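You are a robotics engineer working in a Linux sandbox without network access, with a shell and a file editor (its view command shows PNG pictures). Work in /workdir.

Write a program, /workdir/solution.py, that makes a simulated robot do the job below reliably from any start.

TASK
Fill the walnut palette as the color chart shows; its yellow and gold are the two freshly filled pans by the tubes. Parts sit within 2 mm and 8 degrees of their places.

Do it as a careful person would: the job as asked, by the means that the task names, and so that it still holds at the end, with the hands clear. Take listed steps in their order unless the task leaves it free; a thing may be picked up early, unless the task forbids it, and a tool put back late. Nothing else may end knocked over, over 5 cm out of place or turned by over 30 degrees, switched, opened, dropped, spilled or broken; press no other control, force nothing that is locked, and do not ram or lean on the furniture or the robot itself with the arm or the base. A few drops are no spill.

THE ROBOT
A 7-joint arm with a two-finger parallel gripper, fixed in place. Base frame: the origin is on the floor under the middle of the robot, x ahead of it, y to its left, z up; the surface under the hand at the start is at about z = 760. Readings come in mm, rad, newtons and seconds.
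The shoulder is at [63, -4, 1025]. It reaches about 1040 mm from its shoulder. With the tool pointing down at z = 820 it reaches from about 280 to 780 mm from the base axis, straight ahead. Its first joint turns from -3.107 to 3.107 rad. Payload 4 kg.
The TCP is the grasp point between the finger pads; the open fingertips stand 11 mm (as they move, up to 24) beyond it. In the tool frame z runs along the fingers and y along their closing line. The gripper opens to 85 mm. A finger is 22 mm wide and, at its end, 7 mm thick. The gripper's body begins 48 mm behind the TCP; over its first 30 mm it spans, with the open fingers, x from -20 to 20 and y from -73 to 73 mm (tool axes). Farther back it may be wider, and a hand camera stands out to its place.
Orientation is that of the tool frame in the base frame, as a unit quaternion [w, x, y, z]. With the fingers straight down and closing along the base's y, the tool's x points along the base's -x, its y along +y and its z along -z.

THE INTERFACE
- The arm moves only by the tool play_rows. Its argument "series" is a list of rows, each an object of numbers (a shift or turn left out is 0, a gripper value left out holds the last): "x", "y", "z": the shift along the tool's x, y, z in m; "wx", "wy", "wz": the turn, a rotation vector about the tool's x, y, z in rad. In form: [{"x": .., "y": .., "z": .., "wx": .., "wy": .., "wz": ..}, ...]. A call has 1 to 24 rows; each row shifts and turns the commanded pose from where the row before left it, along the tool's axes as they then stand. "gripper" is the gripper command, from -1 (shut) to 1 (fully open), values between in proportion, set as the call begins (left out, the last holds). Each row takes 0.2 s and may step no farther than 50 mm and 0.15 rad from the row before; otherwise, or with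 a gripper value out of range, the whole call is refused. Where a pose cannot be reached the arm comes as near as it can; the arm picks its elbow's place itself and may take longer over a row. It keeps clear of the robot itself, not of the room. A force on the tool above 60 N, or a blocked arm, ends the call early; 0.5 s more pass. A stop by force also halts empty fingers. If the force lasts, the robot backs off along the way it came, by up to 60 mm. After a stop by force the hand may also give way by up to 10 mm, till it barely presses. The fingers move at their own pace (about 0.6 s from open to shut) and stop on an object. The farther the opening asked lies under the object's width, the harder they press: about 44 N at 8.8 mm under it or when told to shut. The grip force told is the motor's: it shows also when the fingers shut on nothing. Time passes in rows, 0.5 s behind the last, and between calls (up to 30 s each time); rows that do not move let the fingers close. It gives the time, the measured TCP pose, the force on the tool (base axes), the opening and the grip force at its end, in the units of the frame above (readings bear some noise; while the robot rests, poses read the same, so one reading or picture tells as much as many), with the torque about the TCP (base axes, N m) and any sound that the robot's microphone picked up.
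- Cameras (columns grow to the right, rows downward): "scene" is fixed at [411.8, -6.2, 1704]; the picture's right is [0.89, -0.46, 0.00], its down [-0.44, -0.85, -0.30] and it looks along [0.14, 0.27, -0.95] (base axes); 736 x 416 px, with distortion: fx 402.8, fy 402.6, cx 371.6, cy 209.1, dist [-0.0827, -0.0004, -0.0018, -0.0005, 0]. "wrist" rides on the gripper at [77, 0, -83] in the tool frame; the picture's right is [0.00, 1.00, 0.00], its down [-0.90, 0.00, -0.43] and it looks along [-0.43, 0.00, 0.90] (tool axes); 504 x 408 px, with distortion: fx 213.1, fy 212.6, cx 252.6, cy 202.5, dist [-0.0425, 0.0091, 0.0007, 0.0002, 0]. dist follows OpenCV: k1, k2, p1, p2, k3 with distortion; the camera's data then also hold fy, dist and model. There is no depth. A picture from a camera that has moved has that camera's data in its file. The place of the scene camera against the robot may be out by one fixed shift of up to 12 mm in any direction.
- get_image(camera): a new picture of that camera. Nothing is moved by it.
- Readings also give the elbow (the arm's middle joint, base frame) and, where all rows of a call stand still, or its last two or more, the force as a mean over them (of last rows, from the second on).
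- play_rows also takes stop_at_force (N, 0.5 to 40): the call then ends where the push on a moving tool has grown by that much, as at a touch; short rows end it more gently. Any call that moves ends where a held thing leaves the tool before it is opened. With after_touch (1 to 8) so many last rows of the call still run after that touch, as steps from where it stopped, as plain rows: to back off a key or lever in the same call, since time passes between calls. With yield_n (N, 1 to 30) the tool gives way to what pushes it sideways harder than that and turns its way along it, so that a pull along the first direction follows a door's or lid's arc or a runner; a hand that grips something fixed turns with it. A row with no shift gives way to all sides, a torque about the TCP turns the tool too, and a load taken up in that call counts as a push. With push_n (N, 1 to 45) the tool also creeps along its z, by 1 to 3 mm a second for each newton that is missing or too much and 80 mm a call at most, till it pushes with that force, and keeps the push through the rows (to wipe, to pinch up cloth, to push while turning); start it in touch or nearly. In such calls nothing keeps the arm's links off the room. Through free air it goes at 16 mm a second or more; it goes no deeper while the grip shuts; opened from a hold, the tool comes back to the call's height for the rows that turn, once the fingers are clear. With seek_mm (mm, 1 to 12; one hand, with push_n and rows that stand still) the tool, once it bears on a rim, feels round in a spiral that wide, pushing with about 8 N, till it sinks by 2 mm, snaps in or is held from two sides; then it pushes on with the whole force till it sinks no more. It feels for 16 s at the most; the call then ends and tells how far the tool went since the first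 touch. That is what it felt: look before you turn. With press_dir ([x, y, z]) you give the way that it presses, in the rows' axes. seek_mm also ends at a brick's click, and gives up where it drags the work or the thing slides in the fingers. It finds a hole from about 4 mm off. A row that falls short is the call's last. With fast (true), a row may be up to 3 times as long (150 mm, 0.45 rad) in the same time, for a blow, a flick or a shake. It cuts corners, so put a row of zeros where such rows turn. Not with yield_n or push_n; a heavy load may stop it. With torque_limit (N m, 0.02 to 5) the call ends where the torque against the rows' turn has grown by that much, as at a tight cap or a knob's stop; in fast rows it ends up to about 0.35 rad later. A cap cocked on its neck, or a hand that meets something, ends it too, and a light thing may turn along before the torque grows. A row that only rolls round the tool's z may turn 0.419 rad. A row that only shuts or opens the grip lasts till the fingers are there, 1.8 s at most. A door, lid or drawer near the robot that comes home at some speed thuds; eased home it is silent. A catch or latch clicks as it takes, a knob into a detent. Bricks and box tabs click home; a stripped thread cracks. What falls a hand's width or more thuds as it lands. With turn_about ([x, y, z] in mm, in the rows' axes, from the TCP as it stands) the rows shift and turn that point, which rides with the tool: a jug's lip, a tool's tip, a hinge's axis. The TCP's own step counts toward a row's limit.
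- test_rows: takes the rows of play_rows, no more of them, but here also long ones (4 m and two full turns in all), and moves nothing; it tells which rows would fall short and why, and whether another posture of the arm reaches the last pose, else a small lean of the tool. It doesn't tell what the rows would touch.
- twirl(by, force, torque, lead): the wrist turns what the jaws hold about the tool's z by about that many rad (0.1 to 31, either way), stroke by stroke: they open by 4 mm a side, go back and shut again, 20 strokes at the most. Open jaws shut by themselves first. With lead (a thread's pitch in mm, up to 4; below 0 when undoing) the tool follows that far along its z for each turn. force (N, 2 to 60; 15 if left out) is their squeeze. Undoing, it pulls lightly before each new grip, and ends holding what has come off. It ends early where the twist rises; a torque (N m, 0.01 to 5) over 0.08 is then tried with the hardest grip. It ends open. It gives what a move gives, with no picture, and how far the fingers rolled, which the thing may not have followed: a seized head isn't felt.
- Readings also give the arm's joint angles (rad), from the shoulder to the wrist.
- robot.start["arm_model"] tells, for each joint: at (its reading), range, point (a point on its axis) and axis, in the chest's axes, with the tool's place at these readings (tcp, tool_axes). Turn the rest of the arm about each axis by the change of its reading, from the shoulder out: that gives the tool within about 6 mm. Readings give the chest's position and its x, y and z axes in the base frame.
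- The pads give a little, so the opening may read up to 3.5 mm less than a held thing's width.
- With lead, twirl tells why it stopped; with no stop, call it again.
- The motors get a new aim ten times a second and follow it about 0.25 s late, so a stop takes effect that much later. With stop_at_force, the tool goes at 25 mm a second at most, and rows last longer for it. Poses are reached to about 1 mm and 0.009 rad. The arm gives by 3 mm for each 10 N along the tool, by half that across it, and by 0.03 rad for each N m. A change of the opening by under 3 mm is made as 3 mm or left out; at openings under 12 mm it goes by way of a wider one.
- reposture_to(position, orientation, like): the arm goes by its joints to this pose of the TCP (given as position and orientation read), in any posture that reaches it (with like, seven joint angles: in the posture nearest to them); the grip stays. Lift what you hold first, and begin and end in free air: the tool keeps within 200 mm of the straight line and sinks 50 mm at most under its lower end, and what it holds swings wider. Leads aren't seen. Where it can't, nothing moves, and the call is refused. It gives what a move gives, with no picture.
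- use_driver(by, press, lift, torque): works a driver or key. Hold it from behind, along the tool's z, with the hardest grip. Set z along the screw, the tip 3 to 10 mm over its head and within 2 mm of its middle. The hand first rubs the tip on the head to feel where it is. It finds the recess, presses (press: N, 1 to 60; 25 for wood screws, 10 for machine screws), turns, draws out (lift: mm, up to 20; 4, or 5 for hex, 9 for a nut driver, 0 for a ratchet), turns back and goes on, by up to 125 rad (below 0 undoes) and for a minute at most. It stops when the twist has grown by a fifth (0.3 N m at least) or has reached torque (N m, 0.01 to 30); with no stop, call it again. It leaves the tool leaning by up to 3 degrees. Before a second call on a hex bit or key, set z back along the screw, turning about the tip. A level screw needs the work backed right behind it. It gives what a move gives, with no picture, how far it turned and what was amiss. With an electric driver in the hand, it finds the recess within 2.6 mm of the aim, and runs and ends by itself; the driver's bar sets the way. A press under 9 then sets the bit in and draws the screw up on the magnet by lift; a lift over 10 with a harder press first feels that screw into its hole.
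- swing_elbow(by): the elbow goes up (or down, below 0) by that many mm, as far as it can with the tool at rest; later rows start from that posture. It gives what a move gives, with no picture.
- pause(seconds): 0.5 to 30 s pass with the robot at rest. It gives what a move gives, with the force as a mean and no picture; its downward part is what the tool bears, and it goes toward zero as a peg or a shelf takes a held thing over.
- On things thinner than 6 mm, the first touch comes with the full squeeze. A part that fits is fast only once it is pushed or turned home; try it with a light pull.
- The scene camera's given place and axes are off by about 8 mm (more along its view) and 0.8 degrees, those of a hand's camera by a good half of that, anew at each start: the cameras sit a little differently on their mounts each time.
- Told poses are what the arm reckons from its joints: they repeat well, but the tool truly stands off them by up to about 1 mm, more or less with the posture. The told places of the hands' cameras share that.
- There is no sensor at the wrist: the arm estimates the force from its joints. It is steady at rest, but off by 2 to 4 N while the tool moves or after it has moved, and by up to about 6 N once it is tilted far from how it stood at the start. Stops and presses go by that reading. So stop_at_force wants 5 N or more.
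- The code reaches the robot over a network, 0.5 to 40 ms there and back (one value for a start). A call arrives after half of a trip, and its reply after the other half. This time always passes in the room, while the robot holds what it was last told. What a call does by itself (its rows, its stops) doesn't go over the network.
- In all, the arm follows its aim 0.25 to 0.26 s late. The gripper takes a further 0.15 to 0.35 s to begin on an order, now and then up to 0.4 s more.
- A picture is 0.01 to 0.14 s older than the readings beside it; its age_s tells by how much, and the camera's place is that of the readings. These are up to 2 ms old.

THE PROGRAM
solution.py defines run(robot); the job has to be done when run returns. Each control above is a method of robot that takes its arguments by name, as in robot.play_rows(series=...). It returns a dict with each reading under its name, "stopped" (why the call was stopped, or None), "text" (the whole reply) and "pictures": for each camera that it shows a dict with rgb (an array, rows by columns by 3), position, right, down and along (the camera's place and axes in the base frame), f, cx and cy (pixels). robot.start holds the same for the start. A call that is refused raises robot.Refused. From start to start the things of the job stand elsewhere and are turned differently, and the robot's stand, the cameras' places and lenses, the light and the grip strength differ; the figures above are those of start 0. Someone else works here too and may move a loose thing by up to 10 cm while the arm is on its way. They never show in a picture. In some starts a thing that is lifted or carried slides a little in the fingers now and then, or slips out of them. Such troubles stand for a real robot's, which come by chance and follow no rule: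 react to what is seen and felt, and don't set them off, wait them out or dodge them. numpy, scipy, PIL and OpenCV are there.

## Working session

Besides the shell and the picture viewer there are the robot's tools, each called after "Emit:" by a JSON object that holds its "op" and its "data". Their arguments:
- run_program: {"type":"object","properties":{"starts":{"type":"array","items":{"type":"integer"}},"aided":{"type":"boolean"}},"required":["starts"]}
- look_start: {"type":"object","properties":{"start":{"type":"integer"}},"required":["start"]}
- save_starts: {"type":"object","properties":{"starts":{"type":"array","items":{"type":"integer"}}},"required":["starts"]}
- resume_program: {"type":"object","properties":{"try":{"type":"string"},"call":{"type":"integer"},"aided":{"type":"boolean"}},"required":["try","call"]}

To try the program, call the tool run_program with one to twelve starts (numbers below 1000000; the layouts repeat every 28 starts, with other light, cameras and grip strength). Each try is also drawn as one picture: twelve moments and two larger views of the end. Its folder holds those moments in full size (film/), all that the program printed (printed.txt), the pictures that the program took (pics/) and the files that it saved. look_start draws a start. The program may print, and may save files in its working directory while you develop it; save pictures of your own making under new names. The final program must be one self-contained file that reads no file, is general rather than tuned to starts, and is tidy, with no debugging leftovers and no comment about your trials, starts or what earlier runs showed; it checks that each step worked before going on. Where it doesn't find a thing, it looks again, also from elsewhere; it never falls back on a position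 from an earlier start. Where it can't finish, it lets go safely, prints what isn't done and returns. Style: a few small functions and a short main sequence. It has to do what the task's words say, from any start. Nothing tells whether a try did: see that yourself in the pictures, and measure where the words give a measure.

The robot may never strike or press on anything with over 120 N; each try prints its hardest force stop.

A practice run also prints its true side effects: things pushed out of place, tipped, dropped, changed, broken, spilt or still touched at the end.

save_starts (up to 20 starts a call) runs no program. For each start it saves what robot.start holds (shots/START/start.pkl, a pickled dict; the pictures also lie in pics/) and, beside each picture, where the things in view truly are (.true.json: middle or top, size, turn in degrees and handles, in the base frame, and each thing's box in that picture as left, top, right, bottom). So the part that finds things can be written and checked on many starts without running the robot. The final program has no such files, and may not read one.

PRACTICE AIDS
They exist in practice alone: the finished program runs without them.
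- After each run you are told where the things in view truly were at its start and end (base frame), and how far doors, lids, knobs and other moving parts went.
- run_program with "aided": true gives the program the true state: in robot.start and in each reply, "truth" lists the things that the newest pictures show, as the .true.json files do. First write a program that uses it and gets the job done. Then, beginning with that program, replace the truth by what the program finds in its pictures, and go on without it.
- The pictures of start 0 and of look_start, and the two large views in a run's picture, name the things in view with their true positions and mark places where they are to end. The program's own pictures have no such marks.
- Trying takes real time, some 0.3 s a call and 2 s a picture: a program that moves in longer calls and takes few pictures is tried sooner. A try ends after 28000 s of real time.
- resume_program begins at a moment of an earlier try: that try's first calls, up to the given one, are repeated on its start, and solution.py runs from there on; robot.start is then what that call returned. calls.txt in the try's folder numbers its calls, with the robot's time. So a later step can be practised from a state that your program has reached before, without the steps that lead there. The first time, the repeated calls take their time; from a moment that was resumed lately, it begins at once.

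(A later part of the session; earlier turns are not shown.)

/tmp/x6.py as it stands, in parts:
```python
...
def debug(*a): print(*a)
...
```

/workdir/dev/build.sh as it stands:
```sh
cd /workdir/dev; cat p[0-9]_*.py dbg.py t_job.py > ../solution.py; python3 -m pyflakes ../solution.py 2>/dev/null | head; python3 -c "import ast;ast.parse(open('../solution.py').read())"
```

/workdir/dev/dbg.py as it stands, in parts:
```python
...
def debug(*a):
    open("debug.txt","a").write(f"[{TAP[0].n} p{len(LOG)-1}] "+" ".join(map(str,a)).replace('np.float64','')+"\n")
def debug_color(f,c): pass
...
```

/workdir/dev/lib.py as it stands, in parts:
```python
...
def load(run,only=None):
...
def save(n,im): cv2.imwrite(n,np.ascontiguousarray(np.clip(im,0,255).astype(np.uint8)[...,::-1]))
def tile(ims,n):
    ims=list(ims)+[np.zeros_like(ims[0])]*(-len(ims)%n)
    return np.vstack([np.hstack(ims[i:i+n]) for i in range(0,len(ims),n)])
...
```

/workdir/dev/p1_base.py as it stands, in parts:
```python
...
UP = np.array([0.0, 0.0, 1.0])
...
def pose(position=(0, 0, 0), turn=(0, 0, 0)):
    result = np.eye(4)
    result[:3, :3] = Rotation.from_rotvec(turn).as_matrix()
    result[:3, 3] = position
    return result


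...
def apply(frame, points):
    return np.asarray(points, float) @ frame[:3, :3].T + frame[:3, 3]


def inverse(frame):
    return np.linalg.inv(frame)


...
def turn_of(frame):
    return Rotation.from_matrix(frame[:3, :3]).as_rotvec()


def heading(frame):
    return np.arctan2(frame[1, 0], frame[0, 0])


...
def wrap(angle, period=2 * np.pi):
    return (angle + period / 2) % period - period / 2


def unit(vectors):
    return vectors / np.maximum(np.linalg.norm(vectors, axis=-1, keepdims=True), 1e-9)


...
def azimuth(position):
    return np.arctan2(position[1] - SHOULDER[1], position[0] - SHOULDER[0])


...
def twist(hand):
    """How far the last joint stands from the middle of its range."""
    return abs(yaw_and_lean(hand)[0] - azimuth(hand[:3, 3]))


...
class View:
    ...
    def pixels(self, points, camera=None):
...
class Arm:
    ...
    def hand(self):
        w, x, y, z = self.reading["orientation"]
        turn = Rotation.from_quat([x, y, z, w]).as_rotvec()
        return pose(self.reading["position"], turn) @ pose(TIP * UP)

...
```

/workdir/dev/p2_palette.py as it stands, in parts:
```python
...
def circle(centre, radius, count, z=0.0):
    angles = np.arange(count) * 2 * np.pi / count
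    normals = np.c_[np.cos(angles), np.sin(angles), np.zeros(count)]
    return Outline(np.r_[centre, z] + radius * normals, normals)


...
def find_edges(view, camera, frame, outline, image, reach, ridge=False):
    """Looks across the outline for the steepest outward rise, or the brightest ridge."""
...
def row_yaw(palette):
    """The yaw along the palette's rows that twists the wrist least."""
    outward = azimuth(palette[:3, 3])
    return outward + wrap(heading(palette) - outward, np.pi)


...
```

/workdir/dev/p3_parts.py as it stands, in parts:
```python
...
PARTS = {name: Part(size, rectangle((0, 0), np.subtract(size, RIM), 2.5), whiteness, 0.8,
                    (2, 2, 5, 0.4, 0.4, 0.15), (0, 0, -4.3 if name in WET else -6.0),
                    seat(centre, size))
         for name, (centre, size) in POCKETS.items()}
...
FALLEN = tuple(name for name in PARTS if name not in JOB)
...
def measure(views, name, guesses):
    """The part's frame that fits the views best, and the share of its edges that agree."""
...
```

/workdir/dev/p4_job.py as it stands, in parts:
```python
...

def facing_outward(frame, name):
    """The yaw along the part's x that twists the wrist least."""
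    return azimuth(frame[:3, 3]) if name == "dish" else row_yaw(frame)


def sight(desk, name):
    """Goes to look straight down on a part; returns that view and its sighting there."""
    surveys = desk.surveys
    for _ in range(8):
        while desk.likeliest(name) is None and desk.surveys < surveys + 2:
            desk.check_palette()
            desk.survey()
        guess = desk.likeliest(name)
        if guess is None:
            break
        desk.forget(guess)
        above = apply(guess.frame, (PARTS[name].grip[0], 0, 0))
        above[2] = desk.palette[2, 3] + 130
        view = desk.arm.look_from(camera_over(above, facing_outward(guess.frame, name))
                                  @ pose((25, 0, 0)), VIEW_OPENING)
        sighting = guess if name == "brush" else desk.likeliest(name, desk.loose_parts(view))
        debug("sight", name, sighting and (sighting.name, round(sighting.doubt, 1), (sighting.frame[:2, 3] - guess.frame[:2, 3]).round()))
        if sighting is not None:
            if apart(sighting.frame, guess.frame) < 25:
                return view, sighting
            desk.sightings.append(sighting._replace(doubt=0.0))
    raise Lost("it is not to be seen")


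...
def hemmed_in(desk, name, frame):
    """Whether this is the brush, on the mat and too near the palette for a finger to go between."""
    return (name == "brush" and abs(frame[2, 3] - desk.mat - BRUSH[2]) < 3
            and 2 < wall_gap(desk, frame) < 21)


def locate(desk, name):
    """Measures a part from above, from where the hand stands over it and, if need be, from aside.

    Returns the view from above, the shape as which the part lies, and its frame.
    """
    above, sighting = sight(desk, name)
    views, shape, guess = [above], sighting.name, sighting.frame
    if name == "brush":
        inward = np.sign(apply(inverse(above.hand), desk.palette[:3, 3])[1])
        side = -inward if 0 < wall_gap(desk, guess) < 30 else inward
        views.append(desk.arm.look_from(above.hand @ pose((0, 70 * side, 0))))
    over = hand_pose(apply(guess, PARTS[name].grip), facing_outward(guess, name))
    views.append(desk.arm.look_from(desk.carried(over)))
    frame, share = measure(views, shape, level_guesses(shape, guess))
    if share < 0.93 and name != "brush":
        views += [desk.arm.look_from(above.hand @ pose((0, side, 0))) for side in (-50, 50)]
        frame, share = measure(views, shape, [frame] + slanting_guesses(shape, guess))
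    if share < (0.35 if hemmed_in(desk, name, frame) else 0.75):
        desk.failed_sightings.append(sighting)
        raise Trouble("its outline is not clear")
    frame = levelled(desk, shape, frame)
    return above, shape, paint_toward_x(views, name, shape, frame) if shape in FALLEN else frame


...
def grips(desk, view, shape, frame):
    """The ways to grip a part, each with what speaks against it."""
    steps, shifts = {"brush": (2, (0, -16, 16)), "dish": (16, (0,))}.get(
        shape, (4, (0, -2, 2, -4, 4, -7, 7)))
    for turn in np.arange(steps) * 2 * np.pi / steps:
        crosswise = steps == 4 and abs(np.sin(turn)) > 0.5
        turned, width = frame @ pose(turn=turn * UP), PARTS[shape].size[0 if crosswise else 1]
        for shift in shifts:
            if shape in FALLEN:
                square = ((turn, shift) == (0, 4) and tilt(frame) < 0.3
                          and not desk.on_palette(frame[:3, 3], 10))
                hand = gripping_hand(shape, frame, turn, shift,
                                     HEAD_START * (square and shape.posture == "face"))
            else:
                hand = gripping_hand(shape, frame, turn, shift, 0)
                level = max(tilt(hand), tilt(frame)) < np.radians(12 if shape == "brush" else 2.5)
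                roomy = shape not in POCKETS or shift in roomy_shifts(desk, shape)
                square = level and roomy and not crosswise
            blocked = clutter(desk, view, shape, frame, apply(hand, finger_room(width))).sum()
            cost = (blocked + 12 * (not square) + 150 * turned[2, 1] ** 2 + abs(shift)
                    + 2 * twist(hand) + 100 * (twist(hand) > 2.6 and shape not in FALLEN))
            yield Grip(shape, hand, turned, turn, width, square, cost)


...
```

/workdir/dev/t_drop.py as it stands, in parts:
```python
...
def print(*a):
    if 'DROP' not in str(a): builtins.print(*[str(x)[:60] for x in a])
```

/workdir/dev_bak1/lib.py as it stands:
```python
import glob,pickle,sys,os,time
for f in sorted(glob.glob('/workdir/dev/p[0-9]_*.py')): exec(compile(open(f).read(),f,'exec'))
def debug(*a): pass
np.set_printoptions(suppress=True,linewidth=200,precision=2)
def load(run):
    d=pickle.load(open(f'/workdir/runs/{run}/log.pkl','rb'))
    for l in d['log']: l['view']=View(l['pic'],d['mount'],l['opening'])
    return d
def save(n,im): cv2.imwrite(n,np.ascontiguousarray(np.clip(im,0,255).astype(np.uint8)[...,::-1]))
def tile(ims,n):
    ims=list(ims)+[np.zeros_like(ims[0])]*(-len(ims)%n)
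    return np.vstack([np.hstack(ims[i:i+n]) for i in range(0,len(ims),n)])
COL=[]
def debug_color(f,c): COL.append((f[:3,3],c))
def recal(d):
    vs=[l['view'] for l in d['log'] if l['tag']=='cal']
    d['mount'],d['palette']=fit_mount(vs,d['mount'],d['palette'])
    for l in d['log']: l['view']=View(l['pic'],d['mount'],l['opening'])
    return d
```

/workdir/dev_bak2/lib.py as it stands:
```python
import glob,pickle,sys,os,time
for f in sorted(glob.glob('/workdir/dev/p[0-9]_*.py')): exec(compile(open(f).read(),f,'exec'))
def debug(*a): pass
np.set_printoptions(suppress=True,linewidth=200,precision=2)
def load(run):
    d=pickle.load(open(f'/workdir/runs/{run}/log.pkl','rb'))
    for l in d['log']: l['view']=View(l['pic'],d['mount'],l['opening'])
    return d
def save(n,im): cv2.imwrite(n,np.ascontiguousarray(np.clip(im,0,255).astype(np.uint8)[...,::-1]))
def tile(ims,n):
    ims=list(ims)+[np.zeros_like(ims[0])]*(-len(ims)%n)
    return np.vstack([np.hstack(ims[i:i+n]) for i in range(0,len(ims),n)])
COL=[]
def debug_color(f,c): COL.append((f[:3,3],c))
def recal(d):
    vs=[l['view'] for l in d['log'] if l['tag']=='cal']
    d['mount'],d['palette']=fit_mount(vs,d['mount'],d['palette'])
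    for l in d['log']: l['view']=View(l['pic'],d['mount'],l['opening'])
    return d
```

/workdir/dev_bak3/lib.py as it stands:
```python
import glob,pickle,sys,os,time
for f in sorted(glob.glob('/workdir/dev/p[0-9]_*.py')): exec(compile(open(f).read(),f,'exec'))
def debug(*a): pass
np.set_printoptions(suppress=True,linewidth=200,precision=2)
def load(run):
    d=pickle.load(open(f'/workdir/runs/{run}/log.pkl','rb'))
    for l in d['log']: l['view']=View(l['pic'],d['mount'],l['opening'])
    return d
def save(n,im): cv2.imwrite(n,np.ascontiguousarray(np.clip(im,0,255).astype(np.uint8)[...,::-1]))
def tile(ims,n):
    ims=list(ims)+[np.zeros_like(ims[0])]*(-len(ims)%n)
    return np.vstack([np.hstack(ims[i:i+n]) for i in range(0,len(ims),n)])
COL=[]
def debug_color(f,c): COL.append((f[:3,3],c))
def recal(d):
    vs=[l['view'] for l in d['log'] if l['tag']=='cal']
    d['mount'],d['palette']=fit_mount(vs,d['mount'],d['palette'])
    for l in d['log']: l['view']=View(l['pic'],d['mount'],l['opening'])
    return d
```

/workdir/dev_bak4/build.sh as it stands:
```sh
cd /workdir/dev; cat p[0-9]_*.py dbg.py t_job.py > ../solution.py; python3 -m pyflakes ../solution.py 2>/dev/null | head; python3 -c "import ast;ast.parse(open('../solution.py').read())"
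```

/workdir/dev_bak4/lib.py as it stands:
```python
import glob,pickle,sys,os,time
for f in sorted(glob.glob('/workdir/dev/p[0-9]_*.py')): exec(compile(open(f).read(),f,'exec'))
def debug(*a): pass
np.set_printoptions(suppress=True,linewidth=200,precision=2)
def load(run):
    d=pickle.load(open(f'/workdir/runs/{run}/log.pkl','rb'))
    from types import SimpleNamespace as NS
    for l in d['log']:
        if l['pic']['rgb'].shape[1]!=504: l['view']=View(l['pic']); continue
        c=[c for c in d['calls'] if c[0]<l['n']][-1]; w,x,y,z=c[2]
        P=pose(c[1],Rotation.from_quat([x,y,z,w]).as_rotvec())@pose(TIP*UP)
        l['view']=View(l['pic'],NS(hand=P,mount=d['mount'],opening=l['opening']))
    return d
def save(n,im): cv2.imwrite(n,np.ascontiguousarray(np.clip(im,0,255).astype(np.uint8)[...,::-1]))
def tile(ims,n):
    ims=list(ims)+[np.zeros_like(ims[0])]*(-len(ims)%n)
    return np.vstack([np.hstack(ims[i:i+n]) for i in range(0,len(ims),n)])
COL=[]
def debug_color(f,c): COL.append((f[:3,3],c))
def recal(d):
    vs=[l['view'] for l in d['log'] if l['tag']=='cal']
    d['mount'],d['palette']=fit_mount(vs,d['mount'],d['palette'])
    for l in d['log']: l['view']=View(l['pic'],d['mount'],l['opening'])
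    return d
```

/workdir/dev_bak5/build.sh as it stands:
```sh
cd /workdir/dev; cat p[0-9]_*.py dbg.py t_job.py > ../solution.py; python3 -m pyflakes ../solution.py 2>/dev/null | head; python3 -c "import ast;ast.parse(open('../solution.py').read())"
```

```bash
cd /workdir; for s in 2002 2006 2007; do echo == $s; grep -v "follow\|\] brush \|sight\|held \|drift" runs/044_start$s/debug.txt | cut -c1-100 | tail -n +6; done
```

```text
== 2002
[44 p18] measure brush [353.5 315.6 782.1] 2.7 0.98 3
[44 p18] grip brush 3.1 [12.   0.  -7.5] True 3 0
[51 p18] DROP -25.763173920359613 -61.1702695404999 -0.006657446754126965
[54 p18] TROUBLE brush DROP
[74 p26] measure brush [389.  352.5 775. ] 3.4 0.69 3
[78 p26] roll 6.2 1.7 [-0. -2.  6.]
[86 p29] measure brush [385.6 349.3 774.6] 3.1 0.73 3
[90 p29] roll 10.8 1.9 [-1. -2.  9.]
[98 p32] measure brush [379.3 342.7 774.4] 2.5 0.98 3
[102 p32] roll 19.8 2.3 [ 0. -2.  6.]
[110 p35] measure brush [370.8 334.5 774.7] 2.0 0.99 3
[110 p35] grip brush 3.1 [12.   0.  -7.5] True 3 0
[117 p35] DROP -29.968568367259024 -64.06793213464563 0.007462712980318844
[120 p35] TROUBLE brush DROP
[140 p43] measure brush [384.5 353.2 773.9] 2.1 0.76 3
[144 p43] roll 9.1 2.8 [-1. -1.  7.]
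[152 p46] measure brush [379.6 348.6 774.1] 2.1 0.85 3
[156 p46] roll 15.8 2.9 [-1. -0.  7.]
[164 p49] measure brush [371.2 340.4 774.6] 2.1 0.98 3
[164 p49] grip brush 3.1 [12.   0.  -7.5] True 3 0
[172 p49] DROP -13.46703973878131 -62.883165636331675 0.023877779491302188
[175 p49] TROUBLE brush DROP
[195 p57] measure brush [394.9 344.5 776.3] 0.5 0.74 3
[199 p57] roll 8.0 2.3 [-0. -1.  5.]
[207 p60] measure brush [388.5 337.5 776. ] 0.5 0.98 3
[211 p60] roll 17.5 2.2 [ 1. -1.  4.]
[219 p63] measure brush [380.9 329.7 776. ] 0.3 1.0 3
[219 p63] grip brush 3.1 [12.   0.  -7.5] True 3 0
[231 p64] insert brush [0.1 0.4 0.2] 3.4 [ 1. -2.  1.]
[236 p65] seated brush [ 2.7 -0.4 -0. ] 0.88 32
[236 p65] TROUBLE brush it is not seen in its place
[256 p73] measure brush [411.4 358.9 786.5] 2.4 0.99 3
[256 p73] grip brush 3.1 [12.   0.  -7.5] True 3 0
[263 p73] TROUBLE brush the fingers did not close on it
[283 p81] measure brush [411.9 359.6 787. ] 2.9 0.99 3
[283 p81] grip brush 3.1 [28.   0.  -7.5] True 19 0
[290 p81] TROUBLE brush the fingers did not close on it
[310 p89] measure brush [411.8 359.1 786.6] 1.5 1.0 3
[310 p89] grip brush 3.1 [12.   0.  -7.5] True 3 0
[315 p89] touched 2.704204749315295
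[315 p89] TROUBLE brush the fingers met something on their way down
[335 p97] measure brush [411.8 359.4 786.6] 2.1 1.0 3
[335 p97] grip brush 3.1 [28.   0.  -7.5] True 19 0
[342 p97] TROUBLE brush the fingers did not close on it
[362 p105] measure brush [410.9 359.2 786.6] 2.1 0.99 3
[362 p105] grip brush 3.1 [12.   0.  -7.5] True 3 0
[369 p105] TROUBLE brush the fingers did not close on it
[389 p113] measure brush [411.4 360.1 786.8] 2.6 0.99 3
== 2006
[44 p18] measure brush [ 322.2 -174.6  782.4] 0.0 0.95 3
[44 p18] grip brush 0.0 [-12.    0.   -7.5] True 2 0
[51 p18] DROP -37.88789266570599 -62.429847734983284 0.03887284111768162
[54 p18] TROUBLE brush DROP
[74 p26] measure brush [ 371.7 -162.2  776.2] 0.2 0.77 3
[78 p26] roll 8.0 2.7 [-0. -0.  2.]
[86 p29] measure brush [ 366.9 -162.4  776.1] 0.4 0.73 3
[90 p29] roll 12.8 2.6 [-0. -1.  2.]
[98 p32] measure brush [ 358.1 -162.9  775.7] 0.3 1.0 3
[98 p32] grip brush 0.0 [-12.    0.   -7.5] True 2 0
[105 p32] DROP -33.55561786980125 -63.83014703692683 0.013500412602525744
[108 p32] TROUBLE brush DROP
[128 p40] measure brush [ 366.1 -166.2  776.1] 0.3 0.8 3
[132 p40] roll 13.7 2.5 [ 0. -0.  2.]
[140 p43] measure brush [ 357.3 -166.5  775.7] 0.1 1.0 3
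[140 p43] grip brush 0.0 [-12.   -0.   -7.5] True 2 0
[147 p43] DROP -15.900499699566204 -65.77614721789085 0.006199925389298776
[150 p43] TROUBLE brush DROP
[170 p51] measure brush [ 366.4 -181.9  782.8] 2.5 0.59 3
[170 p51] TROUBLE brush its outline is not clear
[212 p70] measure brush [ 369.4 -183.7  775.9] 0.1 0.75 3
[216 p70] roll 9.9 2.7 [ 1. -1.  1.]
[224 p73] measure brush [ 362.6 -183.4  775.7] 0.4 0.97 3
[228 p73] roll 16.6 2.6 [1. 1. 9.]
[236 p76] measure brush [ 353.9 -183.2  775.7] 0.1 1.0 3
[236 p76] grip brush 0.0 [-12.    0.   -7.5] True 2 0
[247 p77] insert brush [-0.3  0.  -0.1] 3.4 [-0. -1.  3.]
[252 p78] seated brush [-0.5  0.   0. ] 1.0 32
[258 p81] seated brush [-0.  -0.2  0. ] 1.0 20
== 2007
[44 p18] grip brush 0.0 [-12.    0.   -7.5] True 3 0
[51 p18] DROP 9.274167223427995 -65.40308196875554 -0.023786702180599178
[54 p18] TROUBLE brush DROP
[74 p26] measure brush [ 370.6 -109.4  776.5] 0.1 0.9 3
[78 p26] roll 9.2 2.6 [ 3.  2. -0.]
[86 p29] measure brush [ 366.  -109.1  776.5] 0.5 0.86 3
[90 p29] roll 13.8 2.2 [ 2.  2. -1.]
[98 p32] measure brush [ 356.9 -109.2  776.1] 0.2 0.98 3
[98 p32] grip brush 0.0 [-12.    0.   -7.5] True 3 0
[105 p32] DROP 4.11195266628706 -64.24228257929205 -0.00600298481838292
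[108 p32] TROUBLE brush DROP
[128 p40] measure brush [ 370.9 -103.5  776.4] 0.3 0.88 3
[132 p40] roll 9.0 2.7 [ 2.  2. -1.]
[140 p43] measure brush [ 364.2 -103.5  775.8] 0.3 0.99 3
[144 p43] roll 15.7 2.4 [ 1.  2. -0.]
[152 p46] measure brush [ 354.9 -103.4  775.9] 0.3 1.0 3
[152 p46] grip brush 0.0 [-12.    0.   -7.5] True 3 0
[159 p46] DROP 1.1509707136723435 -63.640207341119975 0.01520939876435989
[162 p46] TROUBLE brush DROP
[182 p54] measure brush [ 375.1 -100.6  776.4] 0.1 0.85 3
[186 p54] roll 5.5 2.3 [1. 0. 6.]
[194 p57] measure brush [ 372.6 -100.6  776.4] 0.5 0.79 3
[198 p57] roll 7.9 2.3 [ 0.  4. 10.]
[206 p60] measure brush [ 368.6 -100.5  776.3] 0.2 0.78 3
[210 p60] roll 11.9 2.6 [ 1.  2. -0.]
[218 p63] measure brush [ 359.1 -100.8  776.2] 0.4 0.99 3
[218 p63] grip brush 0.0 [-12.    0.   -7.5] True 3 0
[229 p64] insert brush [-0.1  0.3  0. ] 3.4 [ 2.  1. -0.]
[234 p65] seated brush [0.1 0.1 0. ] 1.0 32
[240 p68] seated brush [ 0.  -0.4  0. ] 1.0 20
```

```bash
cd /workdir; python3 - <<'E'
import re,glob
for f in sorted(glob.glob('/workdir/runs/0[234]*_start*/debug.txt')):
    t=open(f).read(); out=[]
    for m in re.finditer(r'measure brush \[([^\]]*)\] (\S+) (\S+).*\n.*grip brush (\S+) .*\n(?:.*\n){1,5}?.*insert brush.*\n(?:.*\n){0,2}?.*seated brush \[([^\]]*)\]',t):
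        out.append((m[1].split()[2],m[2],m[4],m[5].split()[0]))
    if out and int(f.split('/')[-2][:3])>=24: print(f.split('/')[-2],out)
E
```

```text
024_start31 [('781.5', '1.5', '3.1', '0.5')]
024_start35 [('783.', '0.1', '0.0', '0.3')]
024_start37 [('781.4', '2.1', '3.1', '1.3')]
024_start39 [('782.8', '0.1', '0.0', '-0.1')]
024_start40 [('782.9', '0.1', '0.0', '-0.6')]
024_start41 [('783.3', '0.4', '0.0', '-0.2')]
024_start42 [('781.3', '1.3', '3.1', '-0.1')]
024_start43 [('782.8', '0.3', '0.0', '-0.2')]
024_start44 [('781.8', '0.0', '0.0', '-0.3')]
024_start45 [('782.7', '0.4', '0.0', '0.4')]
024_start46 [('783.3', '0.5', '0.0', '-0.5')]
024_start47 [('782.1', '0.1', '0.0', '-0.7')]
030_start40 [('783.4', '0.1', '0.0', '-0.2')]
030_start43 [('783.', '0.1', '0.0', '-0.9')]
030_start44 [('782.1', '0.1', '0.0', '-1.1')]
030_start48 [('783.', '0.0', '0.0', '-0.7')]
030_start49 [('782.4', '0.1', '0.0', '0.1')]
030_start50 [('782.5', '0.3', '0.0', '0.5')]
030_start51 [('782.', '0.1', '0.0', '-0.1')]
030_start52 [('783.1', '0.2', '0.0', '0.1')]
030_start53 [('782.6', '0.2', '0.0', '-0.4')]
030_start54 [('781.6', '2.3', '3.1', '0.4')]
030_start55 [('782.2', '1.7', '3.1', '0.7')]
030_start72 [('782.4', '0.1', '0.0', '-0.5')]
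032_start1008 [('781.8', '0.2', '0.0', '-0.')]
032_start1017 [('779.', '2.1', '3.1', '0.5')]
035_start1008 [('781.8', '0.0', '0.0', '0.')]
035_start1017 [('781.8', '1.4', '3.1', '0.3')]
035_start250001 [('783.3', '0.9', '0.0', '-0.9')]
035_start400444 [('782.8', '0.1', '0.0', '0.')]
035_start654321 [('782.5', '0.1', '0.0', '-0.8')]
035_start77777 [('782.6', '0.1', '0.0', '0.2')]
035_start888001 [('774.2', '2.5', '3.1', '-0.4'), ('791.2', '2.6', '3.1', '1.'), ('775.', '2.1', '3.1', '0.4')]
035_start999999 [('782.3', '0.2', '0.0', '0.1')]
036_start2001 [('780.6', '2.8', '3.1', '0.8')]
036_start2002 [('781.7', '2.3', '3.1', '0.9')]
036_start2004 [('776.2', '0.0', '0.0', '-0.1')]
036_start2005 [('783.1', '0.5', '0.0', '-0.')]
036_start2006 [('782.1', '0.1', '0.0', '-0.2')]
040_start2002 [('774.4', '1.6', '3.1', '0.8')]
040_start2003 [('782.7', '0.0', '0.0', '-0.')]
040_start2007 [('782.5', '0.0', '0.0', '-0.4')]
042_start2002 [('774.2', '1.9', '3.1', '1.')]
042_start2004 [('775.7', '0.0', '0.0', '-0.')]
042_start2005 [('775.9', '0.2', '0.0', '0.1')]
043_start2002 [('775.3', '0.1', '3.1', '2.6')]
043_start2003 [('775.6', '0.4', '0.0', '-0.2')]
044_start2002 [('776.', '0.3', '3.1', '2.7')]
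044_start2006 [('775.7', '0.1', '0.0', '-0.5')]
044_start2007 [('776.2', '0.4', '0.0', '0.1')]
```

```bash
cd /workdir; cat > /tmp/y6.py <<'E'
exec(open('/workdir/dev/lib.py').read())
def debug(*a): print(*a)
ims=[]
for r,i,p in (('044_start2002',63,(380.9,329.7,776.)),('044_start2002',49,(371.2,340.4,774.6))):
    d=load(r,{i-2,i-1,i}); P=d['palette']; vs=[d['log'][k]['view'] for k in (i-2,i-1,i)]
    h=vs[2].hand; x=unit(h[:3,0]*(1,1,0)); x=x*np.sign((np.array(p)-h[:3,3])@x)
    g=pose(p,np.arctan2(x[1],x[0])*UP)
    f,sh=measure(vs,'brush',[g]); print(np.degrees(turn_of(inverse(g)@f)))
    for v in vs:
        im=cv2.resize(v.rgb,None,fx=1,fy=1).copy()
        o=PARTS['brush'].outline
        e=find_edges(v,v.camera,f,o,PARTS['brush'].shade(v.rgb),2.1)
        ms=((v.pixels(apply(f,e.points))-e.pixels)*e.across).sum(1)
        print([(tuple(q[[0]]),round(m,1)) for q,m in zip(e.points,ms) if q[1]==0][:2], ms[e.points[:,1]!=0].round(1))
        for q in e.pixels: cv2.circle(im,tuple(np.int32(np.round(q))),1,(255,0,0),-1)
        ims.append(im)
save('/tmp/a.png',tile(ims,3))
E
OMP_NUM_THREADS=1 python3 /tmp/y6.py | sed 's/np.float64//g'
```

```text
measure brush [380.9 329.7 776. ] 0.3 1.0 1
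[ 0.01 -0.32 -0.12]
[(((-84.0),), (-1.0)), (((39.0),), (0.2))] [-0.3 -0.1 -0.1  0.4  0.6  0.4  0.4  0.6  0.4 -0.1 -0.1 -0.3 -0.7 -0.1 -0.7 -0.5 -0.1 -0.3 -0.1  0.2  0.4  0.2  0.2 -0.1]
[(((39.0),), (-0.1)), (((39.0),), (-0.1))] [-1.2  0.1  0.3  0.6  0.6  0.8  1.   1.1  0.9 -0.3  0.4  0.7  0.3  0.3  0.3  0.3  0.1  0.4  0.6  0.8  1.1  1.1  0.9  0.9]
[(((-84.0),), (0.4)), (((39.0),), (0.2))] [-1.  -0.8 -0.8 -0.8 -0.8 -0.9 -0.5 -0.5 -0.5 -0.3  0.1 -0.1 -0.4  0.1 -0.1 -0.3 -0.7 -0.1 -0.3 -0.1 -0.5 -0.5 -0.3 -0.1]
measure brush [371.3 340.4 774.5] 2.1 0.99 1
[ 0.01  2.07 -0.09]
[(((39.0),), (-0.6)), (((39.0),), (-0.6))] [-0.4 -0.1 -0.6 -0.1 -0.1 -0.1 -0.5 -0.5 -0.5 -0.3 -0.1 -0.1 -0.1 -0.1  0.2  0.4  0.4  0.2 -0.1 -0.1 -0.5 -0.5 -0.5 -0.3]
[(((39.0),), (-0.6)), (((39.0),), (-0.6))] [ 1.2  1.2  0.4  0.9  0.6  0.4  0.1  0.1 -0.1 -0.3 -0.5 -1.6 -0.1  0.2  0.4  0.6  1.1  1.   0.8  1.   0.3  0.7  0.9  1.3]
[(((-84.0),), (-0.6)), (((39.0),), (0.1))] [-0.3 -0.3 -0.3 -0.1 -0.1 -0.1 -0.1  0.1  0.3  0.3  0.5  0.3 -0.1 -0.5 -0.5 -0.5 -0.7 -0.5 -0.9 -0.7 -1.  -1.2 -1.4 -1. ]
```

View /tmp/a.png

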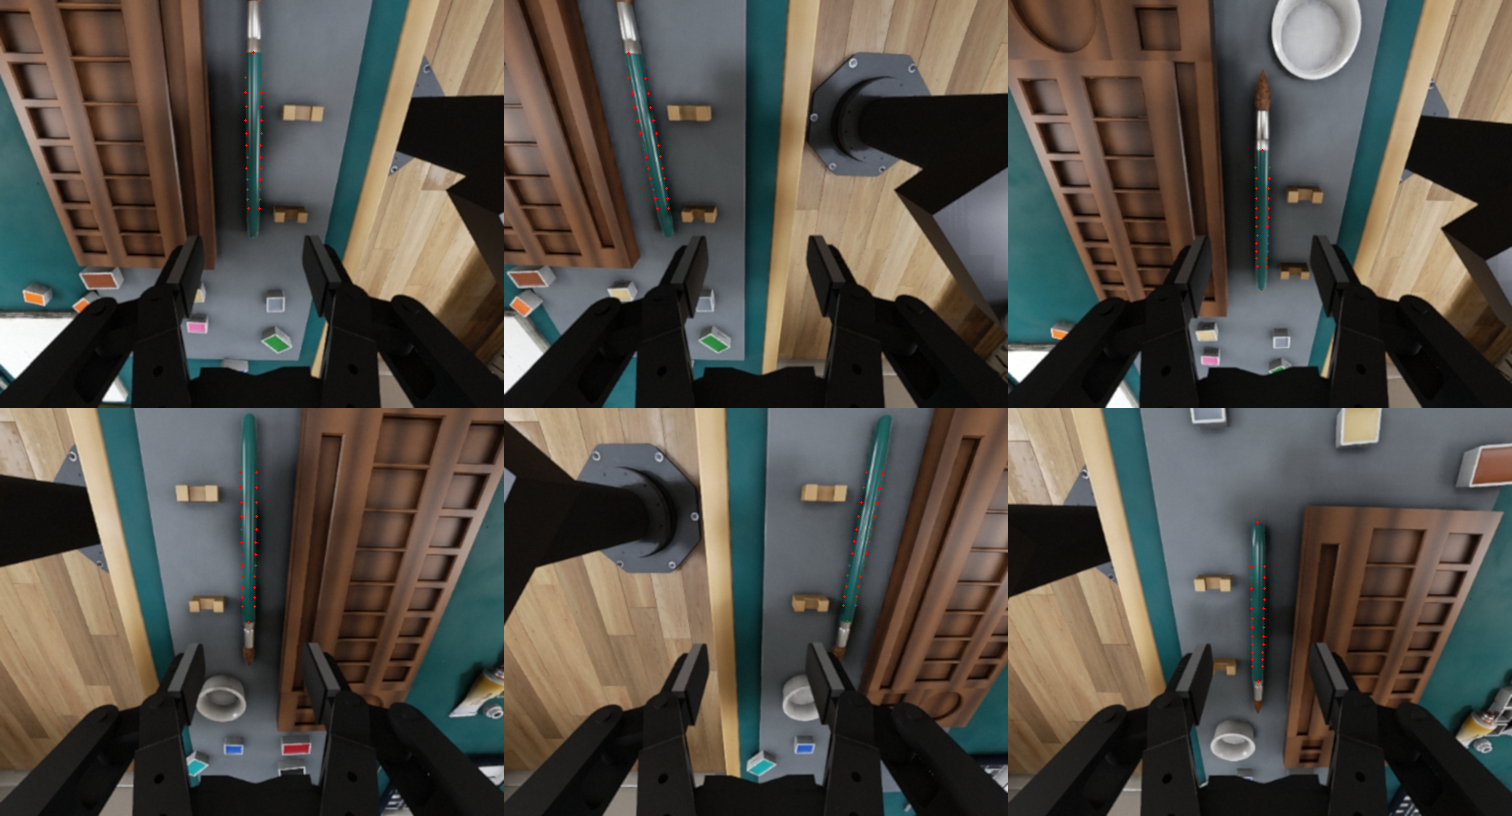

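```bash
cd /workdir; python3 - <<'E'
p='/workdir/dev/p4_job.py'; s=open(p).read()
a=s.index('def facing_outward'); b=s.index('def sight')
s=s[:a]+'''def viewing_yaw(frame, name):
    """A yaw along the part's x with little twist of the wrist. The brush shows best from its tip."""
    outward = azimuth(frame[:3, 3])
    if name == "brush" and abs(wrap(heading(frame) - outward)) < 2.2:
        return heading(frame)
    return outward if name == "dish" else row_yaw(frame)


'''+s[b:]
s=s.replace('facing_outward','viewing_yaw')
s=s.replace('''    if share < (0.35 if hemmed_in(desk, name, frame) else 0.75):
''','''    if share < (0.35 if hemmed_in(desk, name, frame) else 0.75) or frame[2, 3] < desk.mat:
''')
s=s.replace('''            cost = (blocked + 12 * (not square) + 150 * turned[2, 1] ** 2 + abs(shift)
                    + 2 * twist(hand) + 100 * (twist(hand) > 2.6 and shape not in FALLEN))
''','''            as_seen = hand[:3, 0] @ view.hand[:3, 0] > -0.5  # then the camera's errors cancel
            cost = (blocked + 12 * (not square) + 3 * (not as_seen) + 150 * turned[2, 1] ** 2
                    + abs(shift) + 2 * twist(hand)
                    + 100 * (twist(hand) > 2.6 and shape not in FALLEN))
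''')
open(p,'w').write(s)
E
sh dev/build.sh
```

```text
(no output)
```

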